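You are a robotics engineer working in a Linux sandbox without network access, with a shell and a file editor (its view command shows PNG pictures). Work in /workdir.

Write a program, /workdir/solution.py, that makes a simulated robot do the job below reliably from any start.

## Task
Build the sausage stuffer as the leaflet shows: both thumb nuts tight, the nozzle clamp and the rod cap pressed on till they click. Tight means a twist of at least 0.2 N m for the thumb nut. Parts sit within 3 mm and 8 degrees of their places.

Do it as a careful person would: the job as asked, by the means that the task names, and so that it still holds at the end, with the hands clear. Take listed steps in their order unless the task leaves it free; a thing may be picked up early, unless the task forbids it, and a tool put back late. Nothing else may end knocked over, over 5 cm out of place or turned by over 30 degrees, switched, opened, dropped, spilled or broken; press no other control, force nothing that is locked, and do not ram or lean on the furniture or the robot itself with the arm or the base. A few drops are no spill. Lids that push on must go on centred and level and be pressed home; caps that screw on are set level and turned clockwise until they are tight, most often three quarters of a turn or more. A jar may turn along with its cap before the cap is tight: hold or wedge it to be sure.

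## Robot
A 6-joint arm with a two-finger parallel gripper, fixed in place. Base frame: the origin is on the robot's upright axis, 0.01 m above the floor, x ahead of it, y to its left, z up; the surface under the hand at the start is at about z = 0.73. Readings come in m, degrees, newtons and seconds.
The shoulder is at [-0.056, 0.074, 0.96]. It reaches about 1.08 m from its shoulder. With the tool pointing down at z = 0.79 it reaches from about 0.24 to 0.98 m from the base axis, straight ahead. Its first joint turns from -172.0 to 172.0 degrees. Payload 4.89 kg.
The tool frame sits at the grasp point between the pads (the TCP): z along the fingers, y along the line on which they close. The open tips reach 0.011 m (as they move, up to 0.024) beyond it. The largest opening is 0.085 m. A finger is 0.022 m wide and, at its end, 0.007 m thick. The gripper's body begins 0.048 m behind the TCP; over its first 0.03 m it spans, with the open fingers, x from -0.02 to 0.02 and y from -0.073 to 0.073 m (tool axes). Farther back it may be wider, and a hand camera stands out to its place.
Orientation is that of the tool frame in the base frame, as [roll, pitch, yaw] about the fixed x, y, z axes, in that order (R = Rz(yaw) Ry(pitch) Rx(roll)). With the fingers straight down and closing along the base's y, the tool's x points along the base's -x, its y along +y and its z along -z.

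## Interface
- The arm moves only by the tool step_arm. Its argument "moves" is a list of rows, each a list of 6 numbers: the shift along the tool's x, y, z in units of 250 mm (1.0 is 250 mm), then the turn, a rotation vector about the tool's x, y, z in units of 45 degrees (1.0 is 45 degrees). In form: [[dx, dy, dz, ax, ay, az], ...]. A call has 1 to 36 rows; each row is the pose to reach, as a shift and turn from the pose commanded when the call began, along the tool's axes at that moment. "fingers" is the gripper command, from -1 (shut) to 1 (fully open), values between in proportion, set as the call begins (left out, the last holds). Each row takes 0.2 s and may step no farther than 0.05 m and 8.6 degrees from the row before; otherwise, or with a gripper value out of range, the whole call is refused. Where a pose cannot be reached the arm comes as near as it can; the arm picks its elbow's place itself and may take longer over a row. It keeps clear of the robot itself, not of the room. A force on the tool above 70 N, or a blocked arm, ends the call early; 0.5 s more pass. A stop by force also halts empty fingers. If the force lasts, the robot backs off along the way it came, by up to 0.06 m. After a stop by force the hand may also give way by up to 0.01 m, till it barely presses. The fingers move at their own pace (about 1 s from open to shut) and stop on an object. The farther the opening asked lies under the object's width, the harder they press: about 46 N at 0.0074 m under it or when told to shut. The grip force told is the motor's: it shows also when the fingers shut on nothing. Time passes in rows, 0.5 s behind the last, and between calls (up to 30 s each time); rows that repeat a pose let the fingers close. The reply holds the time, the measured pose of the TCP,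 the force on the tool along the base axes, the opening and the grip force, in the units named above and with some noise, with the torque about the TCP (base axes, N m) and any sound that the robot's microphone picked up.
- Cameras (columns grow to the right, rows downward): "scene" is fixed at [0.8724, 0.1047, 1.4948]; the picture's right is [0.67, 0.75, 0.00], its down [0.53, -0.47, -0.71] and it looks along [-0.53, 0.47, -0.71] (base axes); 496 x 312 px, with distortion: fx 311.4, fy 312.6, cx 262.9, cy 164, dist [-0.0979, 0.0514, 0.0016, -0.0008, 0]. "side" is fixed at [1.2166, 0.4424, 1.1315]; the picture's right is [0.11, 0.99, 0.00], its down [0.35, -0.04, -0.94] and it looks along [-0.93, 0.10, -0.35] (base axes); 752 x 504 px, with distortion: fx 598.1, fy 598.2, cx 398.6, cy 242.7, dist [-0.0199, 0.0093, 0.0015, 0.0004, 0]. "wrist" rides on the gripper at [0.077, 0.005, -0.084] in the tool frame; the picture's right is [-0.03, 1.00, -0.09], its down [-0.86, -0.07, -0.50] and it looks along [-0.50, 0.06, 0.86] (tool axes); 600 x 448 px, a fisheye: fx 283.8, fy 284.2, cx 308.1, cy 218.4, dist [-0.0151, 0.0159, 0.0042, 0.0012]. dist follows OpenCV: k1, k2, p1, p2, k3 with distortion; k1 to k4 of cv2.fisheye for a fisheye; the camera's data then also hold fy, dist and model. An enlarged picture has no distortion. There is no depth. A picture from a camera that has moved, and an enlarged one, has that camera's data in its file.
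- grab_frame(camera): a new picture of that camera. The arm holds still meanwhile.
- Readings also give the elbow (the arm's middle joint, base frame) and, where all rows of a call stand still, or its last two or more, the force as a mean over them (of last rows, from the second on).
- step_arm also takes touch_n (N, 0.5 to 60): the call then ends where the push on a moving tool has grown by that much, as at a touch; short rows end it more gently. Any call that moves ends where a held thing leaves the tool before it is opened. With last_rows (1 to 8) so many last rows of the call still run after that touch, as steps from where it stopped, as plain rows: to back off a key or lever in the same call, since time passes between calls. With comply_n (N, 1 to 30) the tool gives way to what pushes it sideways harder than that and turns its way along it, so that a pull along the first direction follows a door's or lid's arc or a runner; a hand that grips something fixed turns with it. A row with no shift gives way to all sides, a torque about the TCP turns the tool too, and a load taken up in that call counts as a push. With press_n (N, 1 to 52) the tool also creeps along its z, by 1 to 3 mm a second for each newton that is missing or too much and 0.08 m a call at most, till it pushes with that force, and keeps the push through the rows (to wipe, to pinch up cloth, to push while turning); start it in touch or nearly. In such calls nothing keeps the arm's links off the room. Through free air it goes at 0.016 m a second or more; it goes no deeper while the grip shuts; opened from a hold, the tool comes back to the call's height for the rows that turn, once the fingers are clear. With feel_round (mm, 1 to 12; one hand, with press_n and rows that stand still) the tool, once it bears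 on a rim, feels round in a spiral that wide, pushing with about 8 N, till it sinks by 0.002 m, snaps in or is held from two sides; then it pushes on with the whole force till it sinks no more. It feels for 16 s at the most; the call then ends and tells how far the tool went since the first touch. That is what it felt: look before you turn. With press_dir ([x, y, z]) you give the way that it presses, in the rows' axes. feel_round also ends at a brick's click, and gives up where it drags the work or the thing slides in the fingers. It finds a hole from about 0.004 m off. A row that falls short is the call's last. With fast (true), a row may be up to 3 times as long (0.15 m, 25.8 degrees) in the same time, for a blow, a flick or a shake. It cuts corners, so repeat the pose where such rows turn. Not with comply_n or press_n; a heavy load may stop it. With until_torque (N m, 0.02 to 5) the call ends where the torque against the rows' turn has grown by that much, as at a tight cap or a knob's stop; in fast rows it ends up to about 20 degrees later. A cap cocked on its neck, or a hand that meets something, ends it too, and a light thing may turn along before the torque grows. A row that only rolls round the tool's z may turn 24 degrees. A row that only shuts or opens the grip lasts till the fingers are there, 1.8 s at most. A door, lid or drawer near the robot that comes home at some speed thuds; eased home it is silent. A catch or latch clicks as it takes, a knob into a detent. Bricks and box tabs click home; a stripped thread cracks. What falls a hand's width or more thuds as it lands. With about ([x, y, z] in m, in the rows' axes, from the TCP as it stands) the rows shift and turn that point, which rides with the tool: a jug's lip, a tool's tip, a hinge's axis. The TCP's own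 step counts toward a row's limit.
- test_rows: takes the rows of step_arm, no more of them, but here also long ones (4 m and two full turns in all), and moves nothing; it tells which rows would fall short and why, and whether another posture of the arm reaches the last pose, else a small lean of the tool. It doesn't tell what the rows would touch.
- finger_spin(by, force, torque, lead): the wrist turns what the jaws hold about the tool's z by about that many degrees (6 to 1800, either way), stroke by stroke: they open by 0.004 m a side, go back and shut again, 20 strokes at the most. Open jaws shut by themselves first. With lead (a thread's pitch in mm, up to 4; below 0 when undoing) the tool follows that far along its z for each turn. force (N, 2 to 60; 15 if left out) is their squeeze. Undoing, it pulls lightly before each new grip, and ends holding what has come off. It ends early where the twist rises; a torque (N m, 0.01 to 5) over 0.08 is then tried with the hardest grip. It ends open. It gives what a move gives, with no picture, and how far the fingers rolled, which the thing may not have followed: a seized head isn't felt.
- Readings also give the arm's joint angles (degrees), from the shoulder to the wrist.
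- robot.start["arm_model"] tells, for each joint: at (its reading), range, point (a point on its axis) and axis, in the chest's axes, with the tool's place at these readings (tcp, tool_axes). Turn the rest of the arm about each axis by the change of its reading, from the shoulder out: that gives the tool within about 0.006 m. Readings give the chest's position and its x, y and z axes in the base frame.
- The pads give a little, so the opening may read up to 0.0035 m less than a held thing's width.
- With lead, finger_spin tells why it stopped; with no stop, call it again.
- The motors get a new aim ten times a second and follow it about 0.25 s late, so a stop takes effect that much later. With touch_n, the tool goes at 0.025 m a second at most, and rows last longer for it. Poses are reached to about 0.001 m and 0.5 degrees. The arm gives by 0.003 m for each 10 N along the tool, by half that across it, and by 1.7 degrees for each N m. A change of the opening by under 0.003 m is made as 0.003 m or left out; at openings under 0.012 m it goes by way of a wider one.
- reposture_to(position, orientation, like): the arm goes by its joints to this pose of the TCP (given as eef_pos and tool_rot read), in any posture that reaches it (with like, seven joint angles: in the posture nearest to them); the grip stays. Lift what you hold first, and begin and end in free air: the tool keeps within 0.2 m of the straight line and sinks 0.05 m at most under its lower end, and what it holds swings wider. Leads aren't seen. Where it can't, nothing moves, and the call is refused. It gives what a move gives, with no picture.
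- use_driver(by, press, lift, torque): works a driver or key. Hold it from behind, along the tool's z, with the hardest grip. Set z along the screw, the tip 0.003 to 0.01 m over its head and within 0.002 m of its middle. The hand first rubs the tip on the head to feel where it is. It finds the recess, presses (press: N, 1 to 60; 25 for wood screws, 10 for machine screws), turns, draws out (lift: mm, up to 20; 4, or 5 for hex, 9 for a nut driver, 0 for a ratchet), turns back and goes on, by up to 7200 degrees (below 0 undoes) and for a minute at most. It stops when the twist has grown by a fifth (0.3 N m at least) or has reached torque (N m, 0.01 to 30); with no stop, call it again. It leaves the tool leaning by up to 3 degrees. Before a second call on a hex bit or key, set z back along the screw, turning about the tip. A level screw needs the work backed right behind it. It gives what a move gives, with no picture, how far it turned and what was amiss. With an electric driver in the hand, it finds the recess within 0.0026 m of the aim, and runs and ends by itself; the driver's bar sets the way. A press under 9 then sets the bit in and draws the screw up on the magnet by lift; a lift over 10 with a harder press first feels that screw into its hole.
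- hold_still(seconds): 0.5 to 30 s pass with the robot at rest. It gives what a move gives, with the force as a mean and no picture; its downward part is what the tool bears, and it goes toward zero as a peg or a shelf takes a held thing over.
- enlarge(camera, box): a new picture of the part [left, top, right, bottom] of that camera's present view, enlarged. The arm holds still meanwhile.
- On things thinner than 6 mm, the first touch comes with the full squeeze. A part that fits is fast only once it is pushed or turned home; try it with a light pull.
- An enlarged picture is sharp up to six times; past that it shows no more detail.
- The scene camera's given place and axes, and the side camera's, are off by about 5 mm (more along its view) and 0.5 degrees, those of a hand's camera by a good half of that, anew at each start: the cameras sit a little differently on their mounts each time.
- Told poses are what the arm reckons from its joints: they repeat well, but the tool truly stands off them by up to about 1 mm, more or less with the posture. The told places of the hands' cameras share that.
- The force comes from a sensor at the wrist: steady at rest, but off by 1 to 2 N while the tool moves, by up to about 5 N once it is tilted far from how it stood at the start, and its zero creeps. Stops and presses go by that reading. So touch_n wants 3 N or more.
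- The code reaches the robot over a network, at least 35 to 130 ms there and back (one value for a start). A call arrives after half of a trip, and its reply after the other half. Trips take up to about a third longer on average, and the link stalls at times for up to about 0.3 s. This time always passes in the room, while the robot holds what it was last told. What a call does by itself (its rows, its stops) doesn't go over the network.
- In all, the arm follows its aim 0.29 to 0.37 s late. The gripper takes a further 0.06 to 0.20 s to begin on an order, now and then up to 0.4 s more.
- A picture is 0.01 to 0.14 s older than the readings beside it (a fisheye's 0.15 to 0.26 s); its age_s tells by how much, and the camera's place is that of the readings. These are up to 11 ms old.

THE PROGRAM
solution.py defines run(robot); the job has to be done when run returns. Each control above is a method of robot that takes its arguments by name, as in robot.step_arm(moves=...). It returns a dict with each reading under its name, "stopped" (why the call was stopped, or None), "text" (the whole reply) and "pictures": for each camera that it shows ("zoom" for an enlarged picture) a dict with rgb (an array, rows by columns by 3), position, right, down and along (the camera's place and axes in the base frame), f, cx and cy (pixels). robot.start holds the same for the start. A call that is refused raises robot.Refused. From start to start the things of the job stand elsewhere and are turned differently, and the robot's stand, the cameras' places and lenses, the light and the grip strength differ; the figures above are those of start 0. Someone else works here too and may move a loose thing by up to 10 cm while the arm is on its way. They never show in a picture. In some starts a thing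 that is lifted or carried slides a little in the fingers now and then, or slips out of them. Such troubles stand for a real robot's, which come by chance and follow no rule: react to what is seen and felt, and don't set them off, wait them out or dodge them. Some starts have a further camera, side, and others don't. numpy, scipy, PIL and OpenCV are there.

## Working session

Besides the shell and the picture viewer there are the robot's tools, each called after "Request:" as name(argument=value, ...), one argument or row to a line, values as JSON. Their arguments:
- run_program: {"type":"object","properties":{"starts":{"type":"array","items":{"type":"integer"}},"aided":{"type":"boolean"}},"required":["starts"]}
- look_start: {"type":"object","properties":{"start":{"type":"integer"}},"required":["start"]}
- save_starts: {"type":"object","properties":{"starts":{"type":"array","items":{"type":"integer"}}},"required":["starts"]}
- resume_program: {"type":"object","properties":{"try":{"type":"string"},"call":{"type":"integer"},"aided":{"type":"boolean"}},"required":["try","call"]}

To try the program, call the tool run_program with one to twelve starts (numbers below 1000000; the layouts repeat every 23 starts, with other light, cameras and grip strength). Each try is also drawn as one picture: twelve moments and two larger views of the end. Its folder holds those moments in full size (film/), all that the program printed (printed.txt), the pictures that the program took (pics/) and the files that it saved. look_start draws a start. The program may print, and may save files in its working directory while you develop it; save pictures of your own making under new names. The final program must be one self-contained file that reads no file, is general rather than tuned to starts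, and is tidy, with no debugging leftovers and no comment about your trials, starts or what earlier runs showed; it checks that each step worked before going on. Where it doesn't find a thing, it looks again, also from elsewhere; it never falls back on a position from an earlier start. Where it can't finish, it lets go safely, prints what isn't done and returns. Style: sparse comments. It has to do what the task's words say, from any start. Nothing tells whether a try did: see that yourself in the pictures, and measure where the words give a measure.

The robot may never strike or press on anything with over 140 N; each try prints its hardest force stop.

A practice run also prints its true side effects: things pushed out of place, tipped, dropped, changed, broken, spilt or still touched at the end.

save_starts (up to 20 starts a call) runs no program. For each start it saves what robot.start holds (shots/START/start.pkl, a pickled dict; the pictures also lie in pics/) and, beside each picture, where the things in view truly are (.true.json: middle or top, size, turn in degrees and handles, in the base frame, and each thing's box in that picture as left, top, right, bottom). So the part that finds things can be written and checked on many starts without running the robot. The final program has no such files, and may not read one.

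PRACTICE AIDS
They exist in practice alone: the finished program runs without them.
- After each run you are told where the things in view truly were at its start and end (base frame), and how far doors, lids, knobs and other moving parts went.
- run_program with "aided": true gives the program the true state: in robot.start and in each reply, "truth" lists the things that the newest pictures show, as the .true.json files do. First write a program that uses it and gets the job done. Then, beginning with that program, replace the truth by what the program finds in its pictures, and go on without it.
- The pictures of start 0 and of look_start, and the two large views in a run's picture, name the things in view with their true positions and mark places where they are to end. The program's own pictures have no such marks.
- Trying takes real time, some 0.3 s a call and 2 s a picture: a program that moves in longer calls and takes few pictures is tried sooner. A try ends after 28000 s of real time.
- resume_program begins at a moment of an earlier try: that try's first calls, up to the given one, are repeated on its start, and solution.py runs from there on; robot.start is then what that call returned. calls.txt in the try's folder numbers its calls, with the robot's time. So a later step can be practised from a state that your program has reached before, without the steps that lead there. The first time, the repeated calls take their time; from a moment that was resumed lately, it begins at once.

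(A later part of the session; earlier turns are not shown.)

```bash
cd /workdir; cat src/30_vision.py src/35_scene.py
```

```text
# ---------------------------------------------------------------- pictures

class View:
    """A picture with its camera; `mount` corrects the camera's told pose."""

    def __init__(self, data, mount=None, white=150.0):
        self.data, self.rgb, self.white, self.screens = data, data["rgb"], white, []
        u, _, vt = np.linalg.svd(np.column_stack([data["right"], data["down"], data["along"]]))
        self.told = Pose(1000 * np.asarray(data["position"]), u @ vt)
        self.pose = self.told @ (mount or Pose())
        self.focus = np.array([data["f"], data.get("fy", data["f"])])
        self.centre = np.array([data["cx"], data["cy"]]) - 0.5
        self.size = np.array(self.rgb.shape[1::-1])
        self.maps = {}

    def project(self, P):
        x, y, z = np.moveaxis(self.pose.inv @ P, -1, 0)
        k, model = self.data.get("dist"), self.data.get("model")
        if model == "fisheye":
            r = np.hypot(x, y) + 1e-9
            t = np.arctan2(r, z)
            t = t * (1 + k[0] * t ** 2 + k[1] * t ** 4 + k[2] * t ** 6 + k[3] * t ** 8)
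            u, v = x / r * t, y / r * t
        else:
            u, v = x / np.maximum(z, 1e-3), y / np.maximum(z, 1e-3)
            if k is not None:
                r2 = np.minimum(u * u + v * v, 2)
                g = 1 + k[0] * r2 + k[1] * r2 ** 2 + k[4] * r2 ** 3
                u, v = (u * g + 2 * k[2] * u * v + k[3] * (r2 + 2 * u * u),
                        v * g + 2 * k[3] * u * v + k[2] * (r2 + 2 * v * v))
        return np.stack([u, v], -1) * self.focus + self.centre

    def inside(self, uv, margin=0):
        return ((uv >= margin) & (uv <= self.size - 1 - margin)).all(-1)

    def sees(self, P, others=()):
        seen = self.inside(self.project(P), 3)
        for body in self.screens + list(others):
            if seen.any():
                seen[seen] = ~body.hides(P[seen], self.pose.p)
        return seen

    def grain(self, p):
        """Millimetres per pixel at a point."""
        across = unit(np.cross(p - self.pose.p, self.pose.R[:, 1]))
        return 1 / max(norm(self.project(p + across) - self.project(p)), 1e-3)

    def sample(self, uv):
        uv = uv.astype(np.float32)
        return cv2.remap(self.rgb, uv[..., 0], uv[..., 1], cv2.INTER_LINEAR,
                         borderMode=cv2.BORDER_REPLICATE).astype(np.float32)

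    def edge_maps(self, slack):
        """For eight directions: the strongest edge of that direction within `slack` pixels."""
        if "edges" not in self.maps:
            image = cv2.GaussianBlur(self.rgb.astype(np.float32), (0, 0), 0.8)
            gx, gy = (hue_weighted(cv2.Sobel(image, -1, *d) / 4, image) for d in ((1, 0), (0, 1)))
            xx, yy, xy = (gx * gx).sum(2), (gy * gy).sum(2), (gx * gy).sum(2)
            power = np.sqrt(np.hypot(xx - yy, 2 * xy))
            power = np.maximum(power - 0.8 * cv2.blur(np.minimum(power, 0.15), (9, 9)), 0)
            self.maps["edges"] = ((255 * edge_strength(1.4 * power)).astype(np.uint8),
                                  (np.arctan2(2 * xy, xx - yy) / np.pi * 64 % 128).astype(np.uint8))
        if slack not in self.maps:
            strength, direction = self.maps["edges"]
            kernel = cv2.getStructuringElement(cv2.MORPH_ELLIPSE, (2 * slack + 1,) * 2)
            off = np.abs((np.arange(129) + 0.5 - 16 * np.arange(8)[:, None] + 64) % 128 - 64)
            shares = np.clip(2.2 - off / 8, 0, 1).astype(np.float32)
            near = (cv2.dilate((strength * share[direction]).astype(np.uint8), kernel) for share in shares)
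            self.maps[slack] = np.stack([cv2.blur(m, (slack | 1,) * 2)[::2, ::2] for m in near])
        return self.maps[slack]

    def colour_map(self, colour):
        if colour not in self.maps:
            small = cv2.blur(self.rgb, (3, 3))[::2, ::2]
            self.maps[colour] = (255 * looks(colour, small / self.white)).astype(np.uint8)[None]
        return self.maps[colour]

    def gather(self, maps, layers, P, shifts):
        """Sum of half-size maps under the points P, and how many were in the picture, for each shift."""
        K = np.array([[self.focus[0], 0, self.centre[0] + 1], [0, self.focus[1], self.centre[1] + 1], [0, 0, 2]])
        a, b = ((self.pose.inv @ P) @ K.T).astype(np.float32), (shifts @ self.pose.R @ K.T).astype(np.float32)
        depth = a[:, 2, None] + b[:, 2]
        u, v = (((a[:, k, None] + b[:, k]) / depth).astype(np.int32) for k in (0, 1))
        _, rows, columns = maps.shape
        inside = (u >= 0) & (u < columns) & (v >= 0) & (v < rows)
        index = (v * columns + u) * inside
        if "open" not in self.maps:
            mask = np.ones((rows, columns), np.uint8)
            for body in self.screens:
                for solid in body.shape.solids:
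                    corners = self.project(body.world(solid.at @ solid.corners())) / 2
                    cv2.fillConvexPoly(mask, cv2.convexHull(np.clip(corners, -9999, 9999).astype(np.int32)), 0)
            self.maps["open"] = mask.ravel() > 0
        inside &= self.maps["open"][index]
        return (maps.ravel()[index + (layers * rows * columns)[:, None]] * inside).sum(0) / 255, inside.sum(0)


def hue_weighted(change, level):
    """A relative colour change; hue counts for more than brightness, which shadows alter."""
    change = change / (level + 30)
    grey = change.mean(-1, keepdims=True)
    return 0.58 * grey + 1.4 * (change - grey)


def edge_strength(contrast):
    return contrast ** 2 / (contrast ** 2 + 0.1 ** 2)


def ramp(x, zero, one):
    return np.clip((x - zero) / (one - zero), 0, 1)


HUES = {"red": (3, 12), "orange": (25, 9), "yellow": (48, 14), "green": (118, 20), "blue": (222, 18)}


def looks(colour, rgb):
    """How far pixels have a named colour; white is (1, 1, 1)."""
    hue, saturation, value = np.moveaxis(cv2.cvtColor(rgb.astype(np.float32), cv2.COLOR_RGB2HSV), -1, 0)
    if colour == "black":
        return ramp(value, 0.6, 0.38) * ramp(saturation * value, 0.17, 0.08)
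    if colour == "pale":
        return ramp(value, 0.35, 0.55) * ramp(saturation, 0.3, 0.17)
    if colour == "wood":
        return ramp(value, 0.35, 0.55) * ramp(abs(saturation - 0.48), 0.35, 0.2) * ramp(abs(hue - 38), 30, 18)
    if colour == "any":
        return 0.9 + 0 * value
    middle, width = HUES[colour]
    strong = ramp(saturation, 0.45, 0.65) if middle < 90 else ramp(saturation, 0.2, 0.4)
    return ramp(abs((hue - middle + 180) % 360 - 180), width + 9, width) * strong * ramp(value, 0.05, 0.15)


def match_edges(view, P, T, reach):
    """Looks for an edge across each outline point: direction, offset in mm, and strength."""
    across = unit(np.cross(P - view.pose.p, T))
    uv = view.project(P)
    tangent = unit(view.project(P + 0.1 * T) - uv)
    normal = tangent[:, ::-1] * [-1, 1]
    per_mm = ((view.project(P + 0.1 * across) - uv) * normal).sum(1) * 10
    pixels = reach * np.median(np.abs(per_mm))
    stride = max(1.0, pixels / 20)
    count = int(np.ceil(pixels / stride)) + 3
    steps = np.arange(-count, count + 1) * stride
    line = uv[:, None] + steps[:, None] * normal[:, None]
    strips = view.sample(np.concatenate([line + k * tangent[:, None] for k in (-3, -1.5, 0, 1.5, 3)], 1))
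    profile = strips.reshape(len(P), 5, -1, 3).mean(1)
    change = profile[:, 2:] - profile[:, :-2]
    sharp = norm(change, axis=2)
    contrast = norm(hue_weighted(change, (profile[:, 2:] + profile[:, :-2]) / 2), axis=2)[:, 1:-1]
    left, mid, right = sharp[:, :-2], sharp[:, 1:-1], sharp[:, 2:]
    peak = (mid >= left) & (mid > right)
    offset = (steps[2:-2] + stride * 0.5 * (right - left) / np.maximum(2 * mid - left - right, 1e-6)) / per_mm[:, None]
    strength = np.where(peak, edge_strength(contrast), 0)
    pull = strength * np.exp(-0.5 * np.minimum(offset / (0.6 * reach), 9) ** 2)
    best = np.arange(len(P)), pull.argmax(1)
    return across, np.clip(offset[best], -3 * reach, 3 * reach), strength[best]


def edge_evidence(body, view, reach, others):
    """Visible outline points with the edges found across them, or None."""
    grain = view.grain(body.pose.p)
    P, T, rim = body.outline(view.pose.p, max(3 * grain, body.extent / 30), fine=reach <= 1.5)
    seen = view.sees(P, others)
    if seen.sum() < 8:
        return None
    reach = max(reach, 1.5 * grain)
    across, offset, strength = match_edges(view, P[seen], T[seen], reach)
    return P[seen], across, offset, strength, np.where(rim[seen], 1, 0.5), grain, reach


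def fit(body, views, reaches=(3, 2, 1.2, 0.7, 0.5), others=(), shift=10.0, tilt=20.0, yaw=20.0, grow=0.0,
        mount=None):
    """Moves a body onto its edges in the views.

    shift, tilt, yaw and grow say how far it may be off. With `mount`, the
    camera's seat on its bracket is found too, and returned beside the body.
    """
    free = mount is not None
    doubt = np.array([*np.broadcast_to(shift, 3), *np.radians([tilt, tilt, yaw]), grow,
                      3 * free, 3 * free, 6 * free, *[0.01 * free] * 3, *[0.15] * (3 * len(views))]) + 1e-7
    total = np.zeros(len(doubt))
    for reach in reaches:
        A, b = np.diag(doubt ** -2), -total / doubt ** 2
        pivot = body.middle
        for i, view in enumerate(views):
            own = np.r_[:13, 13 + 3 * i:16 + 3 * i]
            if free:
                view.pose = view.told @ mount
            evidence = edge_evidence(body.moved(body.pose + total[own[13:]]), view, reach, others)
            if evidence is None:
                continue
            P, g, offset, strength, worth, grain, within = evidence
            J = np.column_stack([g, np.cross(P - pivot, g), ((P - body.pose.p) * g).sum(1), -g @ view.pose.R,
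                                 -np.cross(P - view.pose.p, g) @ view.pose.R, g])
            w = strength * worth / (1 + (2.5 * offset / within) ** 2) / (0.1 + grain ** 2 + (0.5 * reach) ** 2)
            A[np.ix_(own, own)] += J.T @ (J * w[:, None])
            b[own] += J.T @ (w * offset)
        x = np.linalg.solve(A, b)
        total += x
        body = Body(body.shape, body.pose.turned(spin(x[3:6]), pivot) + x[:3], body.scale * (1 + x[6]))
        if free:
            mount = mount @ Pose(x[7:10], spin(x[10:13]))
    return (body, mount) if free else body


def support(body, views, others=()):
    """The share of a body's outline that lies on sharp edges."""
    found = total = 0
    for view in views:
        evidence = edge_evidence(body, view, 0.6, others)
        if evidence is not None:
            _, _, offset, strength, worth, grain, _ = evidence
            found += (worth * strength * np.exp(-0.5 * offset ** 2 / (0.06 + 0.6 * grain ** 2))).sum()
            total += worth.sum()
    return found / (total + 3)


def facing(body, eye, count):
    """About `count` surface points that the eye sees."""
    P, N = body.skin(body.shape.extent / 8)
    share = np.maximum((unit(eye - P) * N).sum(1) - 0.2, 0) * ~body.hides(P + LIFT * N, eye)
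    return P[np.searchsorted(np.cumsum(share), (np.arange(count) + 0.5) / count * share.sum())]


def tint(body, views, others=()):
    """How far a body shows its colour."""
    found = []
    for view in views:
        P = facing(body, view.pose.p, 40)
        P = P[view.sees(P, others)]
        if len(P):
            found += list(looks(body.shape.colour, view.sample(view.project(P)[None]) / view.white)[0])
    return sum(found) / (len(found) + 1)


def merit(body, views, others=()):
    return support(body, views, others) * (0.3 + 0.7 * min(1, 1.2 * tint(body, views, others)))


def scan(body, views, shifts, slack):
    """How well a body suits the views at each of many shifts."""
    edges, tints = np.zeros((2, 2, len(shifts)))
    views = [view for view in views if view.inside(view.project(body.middle + shifts[::7])).any()]
    for view in views:
        P = facing(body, view.pose.p, 16)
        tints += np.divide(view.gather(view.colour_map(body.shape.colour), np.zeros(len(P), int), P, shifts), len(P))
    shade = tints[0] / (tints[1] + 0.1)
    for view in views if shade.max() > 0.15 else ():
        P, T, _ = body.outline(view.pose.p, body.extent / 5, fine=False)
        du, dv = (view.project(P + T) - view.project(P)).T
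        layers = np.round(np.arctan2(du, -dv) / np.pi * 8).astype(int) % 8
        pixels = min((2, 3, 5, 8, 13), key=lambda n: abs(n - slack / view.grain(body.middle)))
        edges += np.divide(view.gather(view.edge_maps(pixels), layers, P, shifts), len(P))
    return edges[0] / (edges[1] + 0.3) * (0.2 + 0.8 * shade)


def grid(half, step):
    u, v = np.meshgrid(*[np.arange(-half, half + 0.01, step)] * 2)
    return np.column_stack([u.ravel(), v.ravel(), 0 * u.ravel()])


# ---------------------------------------------------------------- what lies where

SURE = 0.42


class Scene:
    """The base with its board, the loose parts and the fitted ones."""

    def __init__(self, base):
        self.base, self.scale = base, base.scale
        self.loose, self.fitted = [], []

    def bodies(self, without=None):
        return [body for body in [self.base] + self.fitted + self.loose if body is not without]

    def ground(self, P, blur=0.0):
        """Height of the base plate, the board or the table under points."""
        P, plate = self.base.local(P) * [1, 1, 0], BASE.solids[0]
        height = BOARD.lo[2] * ramp(BOARD.distance(P - Z), 0, blur + 0.01) + plate.hi[2] * (plate.distance(P + 6 * Z) < 0)
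        return self.base.pose.p[2] + self.scale * height

    def goal(self, step):
        place = Pose(step.place.p * self.scale, step.place.R)
        return Body(SHAPES[step.name], self.base.pose @ place, self.scale)

    def rise(self, body):
        """How far a body has to rise to be free of all that stands under it or through it."""
        P = np.concatenate([other.rims() for other in [self.base] + self.fitted])
        outline = cv2.convexHull(body.rims()[:, :2].astype(np.float32))[:, 0]
        sides = unit(np.roll(outline, -1, 0) - outline)[:, ::-1] * [1, -1]
        under = (P[:, :2] @ sides.T - (outline * sides).sum(1)).max(1) < 8
        return max(P[under, 2].max(initial=0) - body.foot, 0)

    def white(self, views):
        """The colour of the base's paper label."""
        P = self.base.world(LABEL)
        found = []
        for view in views:
            seen = view.sees(P, [self.base])
            if seen.mean() > 0.4:
                rgb = view.sample(view.project(P[seen])[None])[0]
                found.append(rgb[rgb.sum(1) >= np.median(rgb.sum(1))].mean(0))
        return np.median(found, axis=0)

    def attitudes(self, shape):
        """Ways a part may lie, the likely ones first."""
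        if shape.round:
            tilts = [(0,), (90, 180)[:2 - shape.two_way], (17,), (62, 80, 118)[:0 if shape.two_way else 3]]
            return [[turn(Z, yaw) @ turn(X, tilt) for tilt in group
                     for yaw in range(0, 1 if tilt % 180 == 0 else 360, 45 if tilt < 45 else 15)] for group in tilts]
        step = int(400 / shape.extent) + 1
        return [[turn(Z, yaw) @ turn(X, tilt) for yaw in range(0, 180, step)] for tilt in (0, 90, 25, -25)]

    def proposals(self, shape, attitudes, views, tiles, known):
        shifts = grid(60, 4 if shape.extent < 35 else 6)
        found = []
        for R, tile in product(attitudes, tiles):
            body = Body(shape, Pose(R=R), self.scale)
            body += tile * [1, 1, 0] - [*body.middle[:2], body.foot - self.base.pose.p[2]]
            rise = self.ground(tile + shifts, shape.extent) - self.base.pose.p[2] + (3 if shape.size[2] < 12.5 else 0)
            moves = shifts + rise[:, None] * Z
            scores = scan(body, views, moves, 3 if shape.extent < 35 else 5)
            for _ in range(3):
                best = scores.argmax()
                found.append((scores[best], body + moves[best]))
                scores[norm(shifts - shifts[best], axis=1) < 16] = 0
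        found.sort(key=lambda pair: -pair[0])
        free = (body for score, body in found if score > 0.12 and not self.clashes(body, known))
        return list(islice(free, 8))

    def clashes(self, body, known):
        """Whether a body takes the place of another, or lies under the ground."""
        P = body.rims(4.0)
        if (P[:, 2] < self.ground(P) - 7).mean() > 0.15:
            return True
        for other in known:
            if norm(other.middle - body.middle) < body.extent + 1.4 * other.extent:
                if (other.distance(P) < 1).mean() > 0.35 or (body.distance(other.rims(4.0)) < 1).mean() > 0.35:
                    return True
        return False

    def refine(self, body, views, known, reaches=(5, 4, 3, 2, 1.5, 1, 1)):
        views = [view for view in views if view.inside(view.project(body.middle), -20)]
        body = fit(body, views, reaches, known, shift=6, tilt=10)
        return merit(body, views, known), body

    def search(self, shape, count, views, tiles):
        """Adds up to `count` parts of a shape that the views show in the tiles."""
        found, added = [], []
        for attitudes in self.attitudes(shape):
            known = self.bodies()
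            found += [self.refine(body, views, known) for body in self.proposals(shape, attitudes, views, tiles, known)]
            found.sort(key=lambda pair: -pair[0])
            for score, body in found:
                if score > SURE and len(added) < count and not self.clashes(body, self.bodies()):
                    added.append(body)
                    self.loose.append(body)
            if len(added) == count:
                break
        self.found = found
        return added

    def tiles(self):
        centre = self.base.world([0, -40, 0])
        cells = centre + grid(480, 120)
        local = self.base.local(cells)
        return cells[(np.abs(local[:, 0]) < 500) & (np.abs(local[:, 1] + 40) < 270)]
```

```bash
cd /workdir; cat src/40_arm.py src/50_plan.py
```

```text
# ---------------------------------------------------------------- the arm

class Trouble(Exception):
    """A step went wrong; it may be tried again."""


OPEN = 85.0


def tip_depth(opening):
    """How far the fingertips reach beyond the TCP."""
    return np.sqrt(57.5 ** 2 - (opening / 2 - 5.7) ** 2) - 33


def finger_blocks(opening):
    h, tip = opening / 2, tip_depth(opening)
    sizes = [(11, h, h + 7.5, -37.5, 0), (8, h, h + 14, -45, -5), (19.5, h, h + 18, -56, -39),
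             (14.5, h, h + 34, -58, -42), (19.5, min(h, 24), min(h + 50, 76), -75, -56),
             (19.5, 20, 66 + h / 4, -110, -75)]
    return [Block((-x, x), (side * y0, side * y1), (tip + z0, tip + z1))
            for x, y0, y1, z0, z1 in sizes for side in (-1, 1)]


PALM = [Block((-19.5, 19.5), (-30, 30), (-95, -48)), Block((-38, 38), (-24, 24), (-150, -90)),
        Block((-24, 24), (-38, 38), (-150, -90)), Block((-58, -37), (-18, 18), (-113, -72)),
        Block((38, 75), (-8, 10), (-122, -95))]


def pointing(yaw, tilt=0.0):
    """Tool down, camera facing `yaw`, fingers leaning that way by `tilt`."""
    return turn(Z, yaw) @ turn(Y, -tilt) @ np.diag([-1.0, 1, -1])


def line(start, goal, stride=45.0):
    distance, degrees = start.gap(goal)
    count = int(max(distance / stride, degrees / 8)) + 1
    return [start.toward(goal, (k + 1) / count) for k in range(count)]


class Posture:
    """Joint angles and links of the arm for one tool pose."""

    def __init__(self, arm, pose):
        z = pose.axis
        wrist = pose.p - arm.hand_length * z
        v = wrist - arm.origin
        pan = heading(v) - np.degrees(np.arcsin(min(1, arm.side_step / norm(v[:2]))))
        self.ahead, left = turn(Z, pan).T[:2]
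        back = unit(np.cross(left, z))
        knuckle = wrist + arm.wrist_length * back
        r, h = (knuckle - arm.origin) @ self.ahead, (knuckle - arm.origin)[2]
        a, b = arm.upper, arm.fore
        bend = np.arccos(np.clip((r * r + h * h - a * a - b * b) / (2 * a * b), -1, 1))
        lean = np.arctan2(r, h) - np.arctan2(b * np.sin(bend), a + b * np.cos(bend))
        self.roll = np.degrees(np.arctan2(-back @ pose.R[:, 1], np.cross(z, back) @ pose.R[:, 1]))
        self.lean, self.bend, flex = np.degrees(lean), np.degrees(bend), angle(z, left)
        pitch = self.lean + self.bend + np.degrees(np.arctan2(-back[2], -back @ self.ahead))
        self.margin = min(self.lean + 11, self.bend - 16, 148 - self.bend, 65 - abs(flex - 90),
                          170 - abs(self.roll), 220 - pitch)
        elbow = arm.origin + a * (np.sin(lean) * self.ahead + np.cos(lean) * Z)
        self.links = [(wrist + 100 * z, wrist - 15 * z), (wrist - 15 * back, knuckle + 15 * back),
                      (knuckle, knuckle - 145 * left), (knuckle - 127 * left, elbow)]


class Arm:
    def __init__(self, robot):
        self.robot = robot
        self.read(robot.start)
        self.aim = self.pose
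        self.opening = self.width
        model = robot.start["arm_model"]
        joints, axes = 1000 * np.array(model["point"]), np.array(model["axis"])
        self.origin = joints[0] + 1000 * np.array(robot.start["chest position"])
        self.upper = norm(np.cross(joints[3] - joints[1], axes[1]))
        self.fore = norm(np.cross(joints[4] - joints[3], axes[1]))
        self.side_step = (joints[5] - joints[0]) @ axes[1]
        self.wrist_length = (joints[5] - joints[6]) @ axes[5]
        self.hand_length = (1000 * np.array(model["tcp"]) - joints[5]) @ axes[6]
        self.lens = View(robot.start["pictures"]["wrist"])
        self.bracket = self.pose.inv @ self.lens.told
        self.mount, self.white = Pose(), self.lens.white

    def read(self, reply):
        self.reply = reply
        self.pose = Pose(1000 * np.array(reply["eef_pos"]),
                         Rotation.from_euler("xyz", reply["tool_rot"], degrees=True).as_matrix())
        self.width = 1000 * reply["gripper_width"]
        self.force = np.array(reply.get("mean force", reply["contact_force"]), float)

    @property
    def camera(self):
        return self.bracket @ self.mount

    @cache
    def hand(self, opening):
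        """The hand as boxes, the four of the fingertips first."""
        camera = self.bracket @ Block((-15, 15), (-15, 15), (-28, 2)).corners()
        return Shape(finger_blocks(opening) + PALM + [Block(*zip(camera.min(0), camera.max(0)))])

    def rows(self, poses):
        steps = [self.aim.inv @ pose for pose in poses]
        return [[*map(float, s.p / 250), *map(float, turn_vector(s.R) / 45)] for s in steps]

    def step(self, poses, **options):
        """One call of the arm; tells whether it went all the way."""
        self.read(self.robot.step_arm(moves=self.rows(poses), **options))
        whole = not self.reply["stopped"] and "out of reach" not in self.reply["text"]
        self.aim = poses[-1] if whole and "press_n" not in options else self.pose
        return whole

    def follow(self, path, rest=0, **options):
        path = path + path[-1:] * rest
        while path:
            count = 1
            while count < min(36, len(path)) and self.aim.gap(path[count])[1] < 100:
                count += 1
            if not self.step(path[:count], **options):
                return False
            path = path[count:]
        return True

    def go(self, path, rest=0):
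        if not self.follow(path, rest):
            raise Trouble("the arm was stopped on its way")

    def move(self, goal, stride=30.0, rest=0):
        self.go(line(self.aim, goal, stride), rest)

    def feel(self, goal, stride, force=6.0):
        """Moves straight to a pose unless something is touched first."""
        return self.follow(line(self.aim, goal, stride), touch_n=force)

    def rest(self, rows=4):
        self.step([self.aim] * rows)

    def grip(self, opening, rows=3):
        self.opening = float(np.clip(opening, 0, OPEN))
        self.step([self.aim] * rows, fingers=2 * self.opening / OPEN - 1)

    def reachable(self, pose):
        """The pose, shifted toward or away from the shoulder if need be; None if that is no help."""
        for _ in range(40):
            posture = Posture(self, pose)
            if posture.margin >= 0:
                return pose
            pose += posture.ahead * (8 if posture.bend > 60 else -8)
        return None

    def sweep(self, a, b):
        """Poses from a to b on an arc about the first joint, with the last joint kept in range."""
        ends = []
        for pose in (a, b):
            v = pose.p - self.origin
            bearing = heading(v)
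            lean = pose.axis @ turn(Z, bearing)
            ends.append(np.array([norm(v[:2]), bearing, v[2], Posture(self, pose).roll, *lean]))
        count = int(max(norm(b.p - a.p) / 22, abs(ends[1][3] - ends[0][3]) / 7, a.gap(b)[1] / 7)) + 1
        for k in range(1, count):
            radius, bearing, height, roll, *lean = ends[0] + k / count * (ends[1] - ends[0])
            R = turn(Z, bearing)
            pose = Pose(self.origin + R @ [radius, 0, height], R @ swing(-Z, unit(lean)) @ pointing(0))
            yield Pose(pose.p, pose.R @ turn(Z, roll - Posture(self, pose).roll))

    def picture(self, centre, radius):
        """An enlarged picture of a ball of space from the hand's camera, or None if out of its view."""
        lens = self.lens
        lens.pose = self.pose @ self.camera
        sight = unit(centre - lens.pose.p)
        uv = lens.project(centre + radius * spokes(3, 1) @ swing(Z, sight).T)
        lo, hi = np.maximum(uv.min(0), 0).astype(int), np.minimum(uv.max(0), lens.size).astype(int)
        if angle(sight, lens.pose.axis) > 50 or (hi - lo).min() < 12:
            return None
        data = self.robot.enlarge(camera="wrist", box=[*map(int, lo), *map(int, hi)])["pictures"]["zoom"]
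        view = View(data, self.mount, self.white)
        view.tool = view.told @ self.bracket.inv
        view.screens = [Body(Shape(finger_blocks(self.width) + PALM[:1]), view.tool)]
        return view


# ---------------------------------------------------------------- grasps and routes

Grasp = namedtuple("Grasp", "tool width cost")
Plan = namedtuple("Plan", "cost grasp part opening goal drop")
PAD = np.array(list(product(np.arange(-10.5, 11), np.arange(0.25, 37, 0.5))))


def box_gaps(shape, P):
    """The least distance from points to each box of a shape."""
    if not len(P):
        return np.full(len(shape.solids), 99.0)
    lo, hi = (np.array([getattr(s, end) for s in shape.solids], np.float32)[:, :, None] for end in ("lo", "hi"))
    P = P.T.astype(np.float32)
    q = np.maximum(lo - P, P - hi)
    return (np.sqrt((np.maximum(q, 0) ** 2).sum(1)) + np.minimum(q.max(1), 0)).min(1)


def twins(body, step, flip=False):
    """Poses in which a body looks the same."""
    half = body.shape.middle * body.scale
    flips = [np.eye(3)] + [turn(X, 180)] * (flip and body.shape.two_way)
    return [body.pose @ Pose().turned(turn(Z, yaw) @ R, half)
            for yaw in range(0, 360, step if body.shape.round else 180) for R in flips]


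@cache
def grasps(arm, shape, scale, tilt):
    """Ways to hold a part with the fingers at `tilt` to its axis, the firmest first."""
    body, R, found = Body(shape, Pose(), scale), pointing(0, tilt), {}
    cloud = body.cloud()
    pad = PAD[:, :1] * R[:, 0] - PAD[:, 1:] * R[:, 2]
    for grip, bite, span in product(shape.grips, (30, 22, 45, 16, 12, 9.5, 7.5, 6, 4.5), (37, 16, 8)):
        x, y, low, high, width = scale * np.array(grip)
        z = high - bite - pad[:, 2].min() if abs(tilt) <= 90 else low + bite - pad[:, 2].max()
        touching = pad[(pad[:, 2] + z > low) & (pad[:, 2] + z < high) & (PAD[:, 1] < span)]
        if len(touching) < 30:
            continue
        for side in {y, -y}:
            tool = Pose([x - touching[:, 0].mean(), side, z] - tip_depth(width) * R[:, 2], R)
            gaps = box_gaps(arm.hand(round(width + 0.6)), tool.inv @ cloud)
            if gaps[:8].min() > -0.7 and gaps[8:].min() > min(2, gaps[:8].min()) - 0.01 and gaps[10:].min() > 4:
                cost = 60 / np.sqrt(min(len(touching), 800)) + abs(x) / 15 + 0.3 * (bite > 30)
                found.setdefault(tuple(np.round(tool.p / 1.4)), Grasp(tool, width, cost))
    return sorted(found.values(), key=lambda grasp: grasp.cost)


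class Room:
    """What the arm has to keep clear of."""

    def __init__(self, arm, scene, without=None):
        self.arm, self.scene = arm, scene
        base = scene.base
        self.keep_out = Body(KEEP_OUT, base.pose, base.scale)
        clouds = [body.cloud() for body in scene.bodies(without) + [Body(STICKS, base.pose, base.scale)]]
        self.points = np.concatenate(clouds + [base.world(P) for P in BOARD.rims(4)])
        self.tree = cKDTree(self.points)

    def near(self, body, margin):
        """Obstacle points about a body, in its own frame."""
        P = body.local(self.points)
        return P[(np.abs(P - body.shape.middle) < body.shape.size / 2 + margin).all(1)]

    def gaps(self, pose, opening):
        """Free space about the fingertips, and about the rest of the hand."""
        hand = Body(self.arm.hand(round(opening)), pose)
        corners = pose @ hand.shape.corners
        gaps = np.minimum(corners[:, 2] - self.scene.ground(corners), self.keep_out.distance(corners))
        gaps = gaps.reshape(-1, 8).min(1)
        if gaps.min() > 0:
            gaps = np.minimum(gaps, box_gaps(hand.shape, self.near(hand, 20)))
        return gaps[:4].min(), gaps[4:].min()

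    def link_gap(self, posture):
        P = np.concatenate([np.linspace(a, b, 6) for a, b in posture.links])
        return min(self.tree.query(P, distance_upper_bound=100)[0].min(), self.keep_out.distance(P).min(),
                   (P[:, 2] - self.scene.ground(P)).min()) - 52

    def load_gap(self, body):
        P, near = body.rims(8.0), self.near(body, 30)
        return min((P[:, 2] - self.scene.ground(P)).min(), self.keep_out.distance(P).min(),
                   body.distance(body.world(near)).min() if len(near) else 99)

    def strain(self, pose):
        """What speaks against a pose as far as the arm goes; infinite if it cannot be taken."""
        lean = angle(pose.axis, -Z)
        if lean > 72:
            return np.inf
        posture = Posture(self.arm, pose)
        margin = min(posture.margin, Posture(self.arm, pose + 60 * Z).margin)
        if margin < 0 or self.link_gap(posture) < 5:
            return np.inf
        return (lean / 40) ** 2 + 2 * ramp(margin, 15, 0) + abs(posture.roll) / 400

    def crowding(self, pose, openings, rise):
        """What speaks against bringing the hand straight down to a pose; infinite if it does not fit."""
        cost = 0
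        for opening, height in [(w, 0) for w in openings] + [(openings[0], h) for h in np.arange(15, rise, 20)]:
            tips, rest = self.gaps(pose + height * Z, opening)
            if tips < 0.9 or rest < 3.5:
                return np.inf
            cost = max(cost, 1.5 * ramp(tips, 3, 0.9) + 3 * ramp(rest, 14, 3.5) ** 2)
        return cost

    def best_pose(self, poses, grasp, options, rise):
        """The cheapest (cost, part pose, option) of ranked poses; an option is (cost, slack, height)."""
        best = (np.inf, None, None)
        for strain, pose in poses:
            for option in options:
                cost, slack, height = option
                if strain + cost < best[0] - 0.2:
                    cost += strain + self.crowding(pose @ grasp.tool + height * Z,
                                                   (min(OPEN, grasp.width + slack), grasp.width), rise)
                    best = min(best, (cost, pose, option), key=lambda found: found[0])
        return best

    def ranked(self, poses, grasp, rise):
        strains = [(self.strain(pose @ grasp.tool), pose) for pose in poses]
        return sorted((pair for pair in strains if pair[0] < np.inf
                       and Posture(self.arm, pair[1] @ grasp.tool + rise * Z).margin >= 0), key=lambda pair: pair[0])

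    def plan(self, part, goals, rise, drop=0.0, tilts=range(-150, 151, 10), avoid=()):
        """The best way to take a part and lower it to one of the goal poses, or None."""
        best = Plan(np.inf, *[None] * 5)
        picks = twins(part, 15)
        heights = [(h / 6, 7, h) for h in sorted({0, drop / 3, 2 * drop / 3, drop})]

        def least(tilt):
            z = pointing(0, tilt)[:, 2]
            return sum(min(angle(pose.R @ z, -Z) for pose in poses) ** 2 for poses in (picks, goals)) / 1600

        for tilt in sorted(tilts, key=least):
            options = grasps(self.arm, part.shape, part.scale, tilt) if least(tilt) < min(6.5, best.cost) else []
            if not options:
                continue
            fresh = [pose for pose in picks if all((pose @ options[0].tool).gap(old)[1] > 20 for old in avoid)]
            starts = self.ranked(fresh, options[0], 40)
            ends = self.ranked(goals, options[0], rise) if starts else []
            for grasp in options if ends else ():
                if grasp.cost + starts[0][0] + ends[0][0] > best.cost - 0.2:
                    break
                placing, goal, height = self.best_pose(ends, grasp, heights, 0)
                if grasp.cost + starts[0][0] + placing < best.cost:
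                    picking, pose, slack = self.best_pose(starts, grasp, [(0, 16, 0), (1, 8, 0)], 40)
                    cost = grasp.cost + picking + placing
                    if cost < best.cost:
                        best = Plan(cost, grasp, part.moved(pose), min(OPEN, grasp.width + slack[1]), goal, height[2])
        return best if best.grasp else None

    def is_clear(self, pose, load, margin):
        return (min(self.gaps(pose, self.arm.width)) > margin and self.link_gap(Posture(self.arm, pose)) > 0
                and (load is None or self.load_gap(load.moved(pose @ load.pose)) > margin))

    def column(self, pose, height, load):
        """Poses straight up from one, bent only where the reach ends; None if that way is not free."""
        poses = []
        for z in np.linspace(0, height - pose.p[2], int((height - pose.p[2]) / 40) + 2)[1:]:
            poses.append(self.arm.reachable(pose + z * Z))
            if poses[-1] is None or (norm((poses[-1].p - pose.p)[:2]) > 1 and not self.is_clear(poses[-1], load, 5)):
                return None
        return poses

    def route(self, goal, load=None):
        """Up, across and down to a pose, no higher than it takes; `load` is the held part in the tool's frame."""
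        start = self.arm.aim
        for height in np.arange(max(start.p[2], goal.p[2]), self.scene.base.pose.p[2] + 520, 25):
            up, down = self.column(start, height, load), self.column(goal, height, load)
            if not up or not down:
                continue
            across = []
            for pose in chain([up[-1]], map(self.arm.reachable, self.arm.sweep(up[-1], down[-1])), [down[-1]]):
                if pose is None or not self.is_clear(pose, load, 18):
                    break
                across.append(pose)
            else:
                return rows_along([start] + up) + rows_along(across[:1] * 2) + rows_along(across) \
                    + rows_along(across[-1:] * 2) * 2 + rows_along(down[::-1] + [goal])
        raise Trouble("there is no free way for the arm")


def rows_along(poses):
    """As few rows as follow a chain of poses."""
    lengths = np.cumsum([0] + [max(np.divide(a.gap(b), (42, 7.5))) + 1e-6 for a, b in zip(poses, poses[1:])])
    marks = np.interp(np.linspace(0, lengths[-1], int(lengths[-1]) + 2)[1:-1], lengths, np.arange(len(poses)))
    return [poses[int(m)].toward(poses[int(m) + 1], m % 1) for m in marks] + poses[-1:]
```

```bash
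cd /workdir; cat src/60_build.py x_dev.py x_try.py x_exp.py
```

```text
# ---------------------------------------------------------------- the job

class Builder:
    def __init__(self, robot):
        self.robot, self.arm = robot, Arm(robot)
        self.scene = self.load = None

    def travel(self, goal, rest=0):
        self.arm.go(Room(self.arm, self.scene).route(goal, self.load), rest)

    def vantage(self, target, yaw, tilt, distance):
        R = pointing(yaw, tilt)
        return Pose(target - R @ (distance * turn(Y, -15) @ Z + self.arm.camera.p), R)

    def stand(self, poses):
        """Goes to the first of the poses that is free and in reach, if there is one."""
        room = Room(self.arm, self.scene)
        for pose in poses:
            if pose and Posture(self.arm, pose).margin >= 0 and room.is_clear(pose, self.load, 15):
                self.travel(pose, rest=5)
                return True
        return False

    def red_spots(self):
        """Places where the fixed cameras see the most red, as the base is."""
        cells = grid(1100, 10) + (self.arm.origin[2] - 205) * Z
        red = 0
        for name in {"scene", "side"} & set(self.robot.start["pictures"]):
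            view = View(self.robot.start["pictures"][name])
            uv = view.project(cells).reshape(221, 221, 2)
            r, g, b = np.moveaxis(view.sample(uv), -1, 0)
            red = red + cv2.blur(ramp((r - np.maximum(g, b)) / (r + 15), 0.35, 0.75) * view.inside(uv), (15, 15))
        red = (red - cv2.blur(red, (35, 35))).ravel() * (np.abs(norm(cells[:, :2], axis=1) - 680) < 330)
        for _ in range(5):
            spot = cells[red.argmax()]
            red[norm(cells - spot, axis=1) < 170] = -1
            yield spot

    def find_base(self):
        arm, shifts = self.arm, grid(90, 5)
        for spot in self.red_spots():
            goal = arm.reachable(self.vantage(spot, heading(spot - arm.origin), 0, 400))
            start = arm.aim + max(goal.p[2] - arm.aim.p[2], 0) * Z
            arm.go(rows_along([arm.aim, start]) + rows_along([start, *arm.sweep(start, goal), goal]), rest=5)
            view = arm.picture(spot, 200)
            turned = [Body(BASE, Pose(spot - 12 * Z, turn(Z, yaw)), 0.955) for yaw in range(0, 360, 5)]
            scores = np.array([scan(body, [view], shifts, 5) for body in turned])
            yaw, shift = np.unravel_index(scores.argmax(), scores.shape)
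            base = fit(turned[yaw] + shifts[shift], [view], (8, 6, 4, 3, 2, 1, 1), tilt=0)
            if support(base, [view]) > 0.45:
                self.scene = Scene(base)
                return view
        raise Trouble("the base was not found")

    def calibrate(self, views):
        """Finds the base's pose and size, and the camera's true seat, from all round it."""
        arm, base = self.arm, self.scene.base
        target = base.world([0, -20, 50])
        bearing = heading(target - arm.origin)
        for yaw, tilt, distance in ((-100, 0, 330), (-30, 25, 300), (20, 15, 500), (60, 30, 310), (110, 20, 420),
                                    (150, 0, 310)):
            if self.stand([arm.reachable(self.vantage(target, bearing + yaw, tilt, distance))]):
                views += [arm.picture(target, 145), arm.picture(base.world([0, -35, 50]), 62)]
        views = [view for view in views if view]
        base, arm.mount = fit(base, views, np.repeat((8, 6, 4, 3, 2, 1.2, 0.8, 0.6, 0.5), 2), tilt=0.1, grow=0.03,
                              mount=arm.mount)
        if support(base, views) < 0.45:
            raise Trouble("the base could not be measured")
        self.scene = Scene(base)
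        arm.white = self.scene.white(views)

    def survey(self, turned=0):
        """Pictures of the whole work place from several stands."""
        arm, base = self.arm, self.scene.base
        patches = base.world(list(product((-330, -110, 110, 330), (-150, 60), [10])))
        views = []
        for target in base.world([(-300, -140, 0), (-260, 40, 0), (-90, -130, 0), (100, -150, 0), (200, 20, 0),
                                  (330, -20, 0), (310, -160, 0)]):
            yaw = heading(target - arm.origin) + turned
            poses = [self.vantage(target, yaw, tilt, 420) for tilt in (0, -15, 15, 30)]
            if self.stand(poses + [arm.reachable(poses[0])]):
                eye = arm.pose @ arm.camera
                views += [arm.picture(patch, 165) for patch in patches
                          if angle(patch - eye.p, -Z) < 48 and norm(patch - target) < 225]
        return [view for view in views if view]

    def take_stock(self, turned=0):
        scene = self.scene
        views = self.survey(turned)
        scene.loose = []
        for name, shape in SHAPES.items():
            count = sum(step.name == name for step in STEPS[len(scene.fitted):])
            if count:
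                scene.search(shape, count, views, scene.tiles())

    def close_up(self, body, margin=8.0):
        return self.arm.picture(body.middle, body.extent + margin)

    def inspect(self, part, tool):
        """Measures a loose part from two places above a tool pose; None if it is not there."""
        arm, scene = self.arm, self.scene
        height = max(part.top - tool.p[2], 0) + 60
        views = []
        for shift in (55, -55):
            if self.stand(arm.reachable(tool + shift * tool.R[:, 1] + (height + extra) * Z) for extra in (0, 40, 80, 130)):
                views.append(self.close_up(part, 14))
        views, others = [view for view in views if view], scene.bodies(part)
        seen = fit(part, views, (4, 3, 2, 1.5, 1, 0.7, 0.5, 0.5), others)
        scene.loose.remove(part)
        if merit(seen, views, others) < SURE:
            return None
        scene.loose.append(seen)
        return seen

    def take(self, plan):
        arm, scene = self.arm, self.scene
        tool = plan.part.pose @ plan.grasp.tool
        up = unit(Z - tool.R[2, 1] * tool.R[:, 1])
        depth = min(plan.part.top - (tool @ arm.hand(round(plan.opening)).corners)[:, 2].min(), 60) + 8
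        arm.grip(plan.opening, 1)
        self.travel(tool + depth * up, rest=2)
        if not arm.feel(tool, 5):
            arm.move(tool + depth * up)
            raise Trouble("the hand touched something on its way down")
        self.settle(tool)
        arm.grip(plan.grasp.width - 8)
        if abs(arm.width - plan.grasp.width + 1) > 3.5:
            arm.grip(plan.opening)
            arm.move(tool + depth * up)
            raise Trouble("the fingers missed the part")
        self.load = plan.part.moved(arm.pose.inv @ plan.part.pose)
        arm.move(arm.aim + 25 * Z, 10)

    def settle(self, goal):
        """Corrects what the arm lacks of a pose."""
        arm = self.arm
        for _ in range(3):
            arm.rest(3)
            distance, degrees = arm.pose.gap(goal)
            if distance < 0.25 and degrees < 0.25 or distance > 3:
                break
            arm.move(goal @ arm.pose.inv @ arm.aim)

    @property
    def held(self):
        return self.load.moved(self.arm.pose @ self.load.pose)

    def see_load(self):
        """Measures how the part sits in the fingers."""
        view = self.close_up(self.held)
        others = self.scene.bodies()
        seen = fit(self.held, [view], (3, 2, 1.5, 1, 0.7, 0.5, 0.4), others, shift=1, tilt=3, yaw=1)
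        if support(seen, [view], others) < 0.3:
            raise Trouble("the part is not seen in the hand")
        self.load = seen.moved(view.tool.inv @ seen.pose)

    def align(self, goal, height):
        """Brings the held part to a height straight above its goal."""
        for _ in range(3):
            self.see_load()
            tool = upright(self.held, goal + height * Z) @ self.load.pose.inv
            distance, degrees = tool.gap(self.arm.pose)
            self.arm.move(tool @ self.arm.pose.inv @ self.arm.aim, 5)
            self.settle(tool)
            if distance < 1.5 and degrees < 1.5:
                break

    def let_go(self, rise):
        arm = self.arm
        arm.grip(arm.width + 8)
        self.load = None
        arm.move(arm.aim + rise * Z, 20)

    def fit_part(self, step):
        arm, scene = self.arm, self.scene
        goal = scene.goal(step)
        rise, gate = scene.rise(goal) + 8, step.gate * scene.scale
        part = min((body for body in scene.loose if body.shape is goal.shape), key=lambda b: norm(b.middle - goal.middle))

        def planned(body):
            tilts = [0] if step.action == "screw" else range(-150, 151, 10)
            return Room(arm, scene, body).plan(body, twins(goal, 15, True), rise, step.drop * scene.scale, tilts)

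        plan = planned(part)
        arm.grip(OPEN, 1)
        part = self.inspect(part, plan.part.pose @ plan.grasp.tool)
        plan = planned(part)
        self.take(plan)
        scene.loose.remove(part)
        self.travel((plan.goal + rise * Z) @ self.load.pose.inv, rest=5)
        self.align(plan.goal, rise)
        if rise > gate + 15:
            arm.feel(arm.aim + (gate + 5 - rise) * Z, 5)
            arm.rest()
            self.align(plan.goal, gate + 5)
        self.insert(step, plan)
        self.let_go(max(rise, 40))
        scene.fitted.append(goal)

    def height(self, goal):
        return self.held.pose.p[2] - goal.p[2]

    def insert(self, step, plan):
        arm = self.arm
        gate = step.gate * self.scene.scale
        for height, stride in ((gate - 3, 1.5), (min(gate - 3, plan.drop + 4), 5), (-2, 1.5)):
            if not arm.feel(arm.aim + (height - self.height(plan.goal)) * Z, stride):
                break
        arm.rest()
        print('height', self.height(plan.goal))
        if step.action == "click":
            arm.step([arm.aim] * 12, press_n=45, press_dir=list(map(float, -arm.aim.R[2])))
            print('height', self.height(plan.goal))
        if step.action == "screw":
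            for _ in range(3):
                arm.read(self.robot.finger_spin(by=1800, force=15, torque=0.3, lead=1.25))
                arm.aim = arm.pose
                print('height', self.height(plan.goal))


def upright(body, goal):
    """The pose nearest to a body's own in which it looks as it does at the goal."""
    return Pose(goal.p, swing(body.pose.axis, goal.axis) @ body.pose.R) if body.shape.round else goal


import pickle, sys, time, re, traceback
np.set_printoptions(precision=2, suppress=True, linewidth=200)
T0 = time.time(); LOGN = [0]; VIEWS = {}
def nameof(b): return next((n for n, s in SHAPES.items() if s is b.shape), 'base')
def overlay(view, bodies, others=()):
    im = (255 * (view.rgb[..., ::-1] / 255.) ** .7).astype('uint8')
    for b in bodies:
        P, T, rim = b.outline(view.pose.p, 7 * view.grain(b.middle)); s = view.sees(P, others)
        for u, r in zip(view.project(P[s]), rim[s]):
            cv2.circle(im, (int(u[0] * 16), int(u[1] * 16)), 12, (255, 255, 0) if r else (0, 255, 0), -1, cv2.LINE_AA, 4)
    return im
class Spy:
    def __init__(s, r): s.r = r; s.start = r.start; s.Refused = r.Refused
    def __getattr__(s, n):
        f = getattr(s.r, n)
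        def g(**k):
            o = f(**k); LOGN[0] += 1
            if n in ('enlarge', 'test_rows', 'grab_frame'):
                for p in o.get('pictures', {}).values(): p['n'] = LOGN[0]
                return o
            extra = {a: b for a, b in o.items() if a not in ('clock', 'eef_pos', 'tool_rot', 'contact_force', 'wrist_torque', 'gripper_width', 'grasp_force', 'joint angles', 'elbow', 'chest position', 'chest axes', 'text', 'pictures', 'mean force', 'truth') and b is not None}
            opts = {a: (round(b, 2) if isinstance(b, float) else b) for a, b in k.items() if a not in ('moves', 'press_dir')}
            print(f"  #{LOGN[0]} t{o['clock']:.0f} {n if n != 'step_arm' else len(k['moves'])} {opts or ''} p{np.round(1000 * np.array(o['eef_pos']), 1)} F{np.round(o.get('mean force', o['contact_force']), 1)} w{1000 * o['gripper_width']:.1f} g{o['grasp_force']:.0f} {extra or ''}")
            if n != 'step_arm' or 'press_n' in k: print('    TEXT', o['text'].replace('\n', ' | '))
            return o
        return g
_fit = fit
def fit(body, views, *a, **k):
    r = _fit(body, views, *a, **k); b = r[0] if isinstance(r, tuple) else r
    who = sys._getframe(1).f_code.co_name
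    if who not in ('refine', '<listcomp>', '<genexpr>'):
        others = a[1] if len(a) > 1 else k.get('others', ())
        d = b.middle - body.middle; R = views[0].tool.R if views and who == 'see_load' else np.eye(3)
        print(f"FIT {who} {nameof(b)} {[v.data.get('n') for v in views]} at {b.middle} d{d @ R} rot{turn_vector(b.pose.R @ body.pose.R.T) @ R} tilt {angle(b.pose.axis, Z):.1f} sup {support(b, views, others):.2f} tint {tint(b, views, others):.2f}")
        for v in views[:2]: cv2.imwrite(f"o{v.data.get('n'):04d}_{who}_{nameof(b).replace(' ', '')}.jpg", overlay(v, [b], others))
    return r
_plan = Room.plan
def plan(self, part, *a, **k):
    t = time.time(); p = _plan(self, part, *a, **k)
    if p: print(f'PLAN {nameof(part)} c{p.cost:.1f} g{p.grasp.cost:.1f} tilt {np.degrees(np.arctan2(p.grasp.tool.axis[0], -p.grasp.tool.axis[2])):.0f} tip {p.grasp.tool @ [0, 0, tip_depth(p.grasp.width)]} w {p.grasp.width:.1f} op {p.opening - p.grasp.width:.0f} drop {p.drop:.1f} {time.time() - t:.1f}s')
    else: print('PLAN none', nameof(part), f'{time.time() - t:.1f}s')
    return p
Room.plan = plan
def pack(b): return (nameof(b), b.pose.p.tolist(), b.pose.R.tolist(), float(b.scale))
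def unpack(t): return Body(SHAPES.get(t[0], BASE), Pose(t[1], np.array(t[2])), t[3])
def state(B):
    a = B.arm
    return dict(n=LOGN[0], base=pack(B.scene.base), loose=[pack(b) for b in B.scene.loose], fitted=[pack(b) for b in B.scene.fitted], mount=(a.mount.p.tolist(), a.mount.R.tolist()), white=np.array(a.white).tolist(), aim=(a.aim.p.tolist(), a.aim.R.tolist()))

def run(robot):
    sys.stdout = open("log.txt", "w", buffering=1)
    try:
        B = Builder(Spy(robot))
        B.calibrate([B.find_base()])
        B.take_stock()
        for b in B.scene.loose: print(nameof(b), b.middle, angle(b.pose.axis, Z))
        for k, step in enumerate(STEPS):
            print('STEP', k, step.name, f'real {time.time() - T0:.0f}'); pickle.dump(state(B), open(f'state{k}.pkl', 'wb'))
            B.fit_part(step)
    except Exception: print(traceback.format_exc())

def run(robot):
    print(robot.start.keys())
    def mv(rows, **k):
        o = robot.step_arm(moves=[[x / 250, y / 250, z / 250, 0, 0, 0] for x, y, z in rows], **k)
        print(rows[-1], len(rows), k, np.round(1000 * np.array(o['eef_pos']), 1), o['tool_rot'], o['contact_force'], round(1000*o['gripper_width'],1), o['grasp_force'], o.get('heard'), [l for l in o['text'].split('\n')[12:] if 'joints allow' not in l])
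    z = (0, 0, 0)
    mv([z] * 3, fingers=-1)
    for f in (8, 14, 20, 26): mv([z] * 6, press_n=f)
    mv([z] * 3); mv([z] * 3)
    mv([(0, 0, -2)]); mv([(0, 0, -2)]); mv([(0, 0, -2)])
    mv([z] * 3, fingers=-0.4); mv([(0, 0, -20)]); mv([z] * 3)
    for i in range(5): mv([(0, 0, -0.01)] * 3)
    for i in range(5): mv([(0.3, 0, 0)] * 3)
    for i in range(5): mv([(-0.3, 0, 0)] * 3)
    for i in range(3): mv([(0, 0, -5)] * 3); mv([(0, 0, 5)] * 3)
```

```bash
cd /workdir; cat > x_exp.py <<'EOF'

def run(robot):
    import pickle
    rng = np.random.default_rng(0); out = []
    cmd = np.zeros(3)
    def mv(tag, pts, **k):
        nonlocal cmd
        o = robot.step_arm(moves=[[*map(float, (np.array(p) - cmd) / 250), 0, 0, 0] for p in pts], **k)
        cmd = np.array(pts[-1], float)
        out.append((tag, cmd.copy(), 1000 * np.array(o['eef_pos']), o['tool_rot'], o['joint angles']))
    mv('init', [cmd] * 3, fingers=-0.3); mv('init', [(0, 0, -30)] * 5)
    c0 = cmd.copy()
    for i in range(25):
        mv('far', [c0 + rng.uniform(-12, 12, 3)] * 4)
    for i in range(25):
        mv('near', [c0 + rng.uniform(-1.5, 1.5, 3)] * 4)
    for i in range(12):
        mv('creep', [c0 + [0.25 * i, 0, 0]] * 4)
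    for i in range(12):
        mv('creepy', [c0 + [0, 0.25 * i, 0]] * 4)
    for i in range(15):
        mv('up', [cmd + [0, 0, -1.5 * k] for k in (1, 2, 3)], touch_n=6)
    for i in range(15):
        mv('down', [cmd + [0, 0, 1.5 * k] for k in (1, 2, 3)], touch_n=6)
    pickle.dump(out, open('out.pkl', 'wb'))
EOF
python3 build.py x_exp.py; cat build.py; ls runs
```

```text
import glob,sys
extra=sys.argv[1:]
open('solution.py','w').write(''.join(open(f).read() for f in sorted(glob.glob('src/*.py'))+extra))
002_start0
003_start0
005_start0
006_start0
007_start0
008_start0
009_start1
009_start2
009_start3
009_start4
009_start5
009_start6
009_start7
010_start0
011_start0
```

Request:
resume_program(
  try="010_start0",
  call=122,
)

```text
start 0: the program ran to its end; ended at 366 s after 106 calls; force stops 0; side effects: none; picture: runs/012_start0/film.png
truly, at the start (base frame, m): barrel gasket middle [0.197, 0.692, 0.749], turned 5.0 degrees; stuffer piston middle [0.521, 0.718, 0.816], turned 50.0 degrees; piston seal middle [0.64, 0.73, 0.75], turned 5.0 degrees; piston disc middle [0.048, 0.563, 0.747], turned -92.0 degrees; steel barrel middle [0.085, 0.701, 0.784], turned -52.0 degrees; spacer sleeve middle [0.63, 0.523, 0.774], turned 62.0 degrees; spacer sleeve middle [0.341, 0.436, 0.766], turned -27.0 degrees; stuffer yoke middle [0.579, 0.632, 0.752], turned 178.0 degrees; guide bush middle [0.691, 0.529, 0.749], turned 176.0 degrees; steel washer middle [0.514, 0.508, 0.748], turned 5.0 degrees; steel washer middle [0.565, 0.514, 0.748], turned -168.0 degrees; rubber buffer middle [0.267, 0.458, 0.745], turned 6.0 degrees; palm grip middle [0.206, 0.53, 0.747], turned 137.0 degrees; white nozzle middle [0.092, 0.508, 0.777], turned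 75.0 degrees; yellow nozzle middle [0.16, 0.426, 0.768], turned -14.0 degrees; blue nozzle middle [0.064, 0.445, 0.777], turned -3.0 degrees
truly, at the end (base frame, m): barrel gasket middle [0.197, 0.692, 0.749], turned 5.0 degrees; stuffer piston middle [0.521, 0.718, 0.816], turned 50.0 degrees; piston seal middle [0.64, 0.73, 0.75], turned 5.0 degrees; piston disc middle [0.048, 0.563, 0.747], turned -92.0 degrees; steel barrel middle [0.085, 0.701, 0.784], turned -52.0 degrees; spacer sleeve middle [0.63, 0.523, 0.774], turned 62.0 degrees; spacer sleeve middle [0.341, 0.436, 0.766], turned -27.0 degrees; stuffer yoke middle [0.579, 0.632, 0.752], turned 178.0 degrees; guide bush middle [0.691, 0.529, 0.749], turned 176.0 degrees; steel washer middle [0.514, 0.508, 0.748], turned 5.0 degrees; steel washer middle [0.565, 0.514, 0.748], turned -168.0 degrees; rubber buffer middle [0.267, 0.458, 0.745], turned 6.0 degrees; palm grip middle [0.206, 0.53, 0.747], turned 137.0 degrees; white nozzle middle [0.381, 0.558, 0.765], turned 171.0 degrees; yellow nozzle middle [0.16, 0.426, 0.768], turned -14.0 degrees; blue nozzle middle [0.064, 0.445, 0.777], turned -3.0 degrees
```

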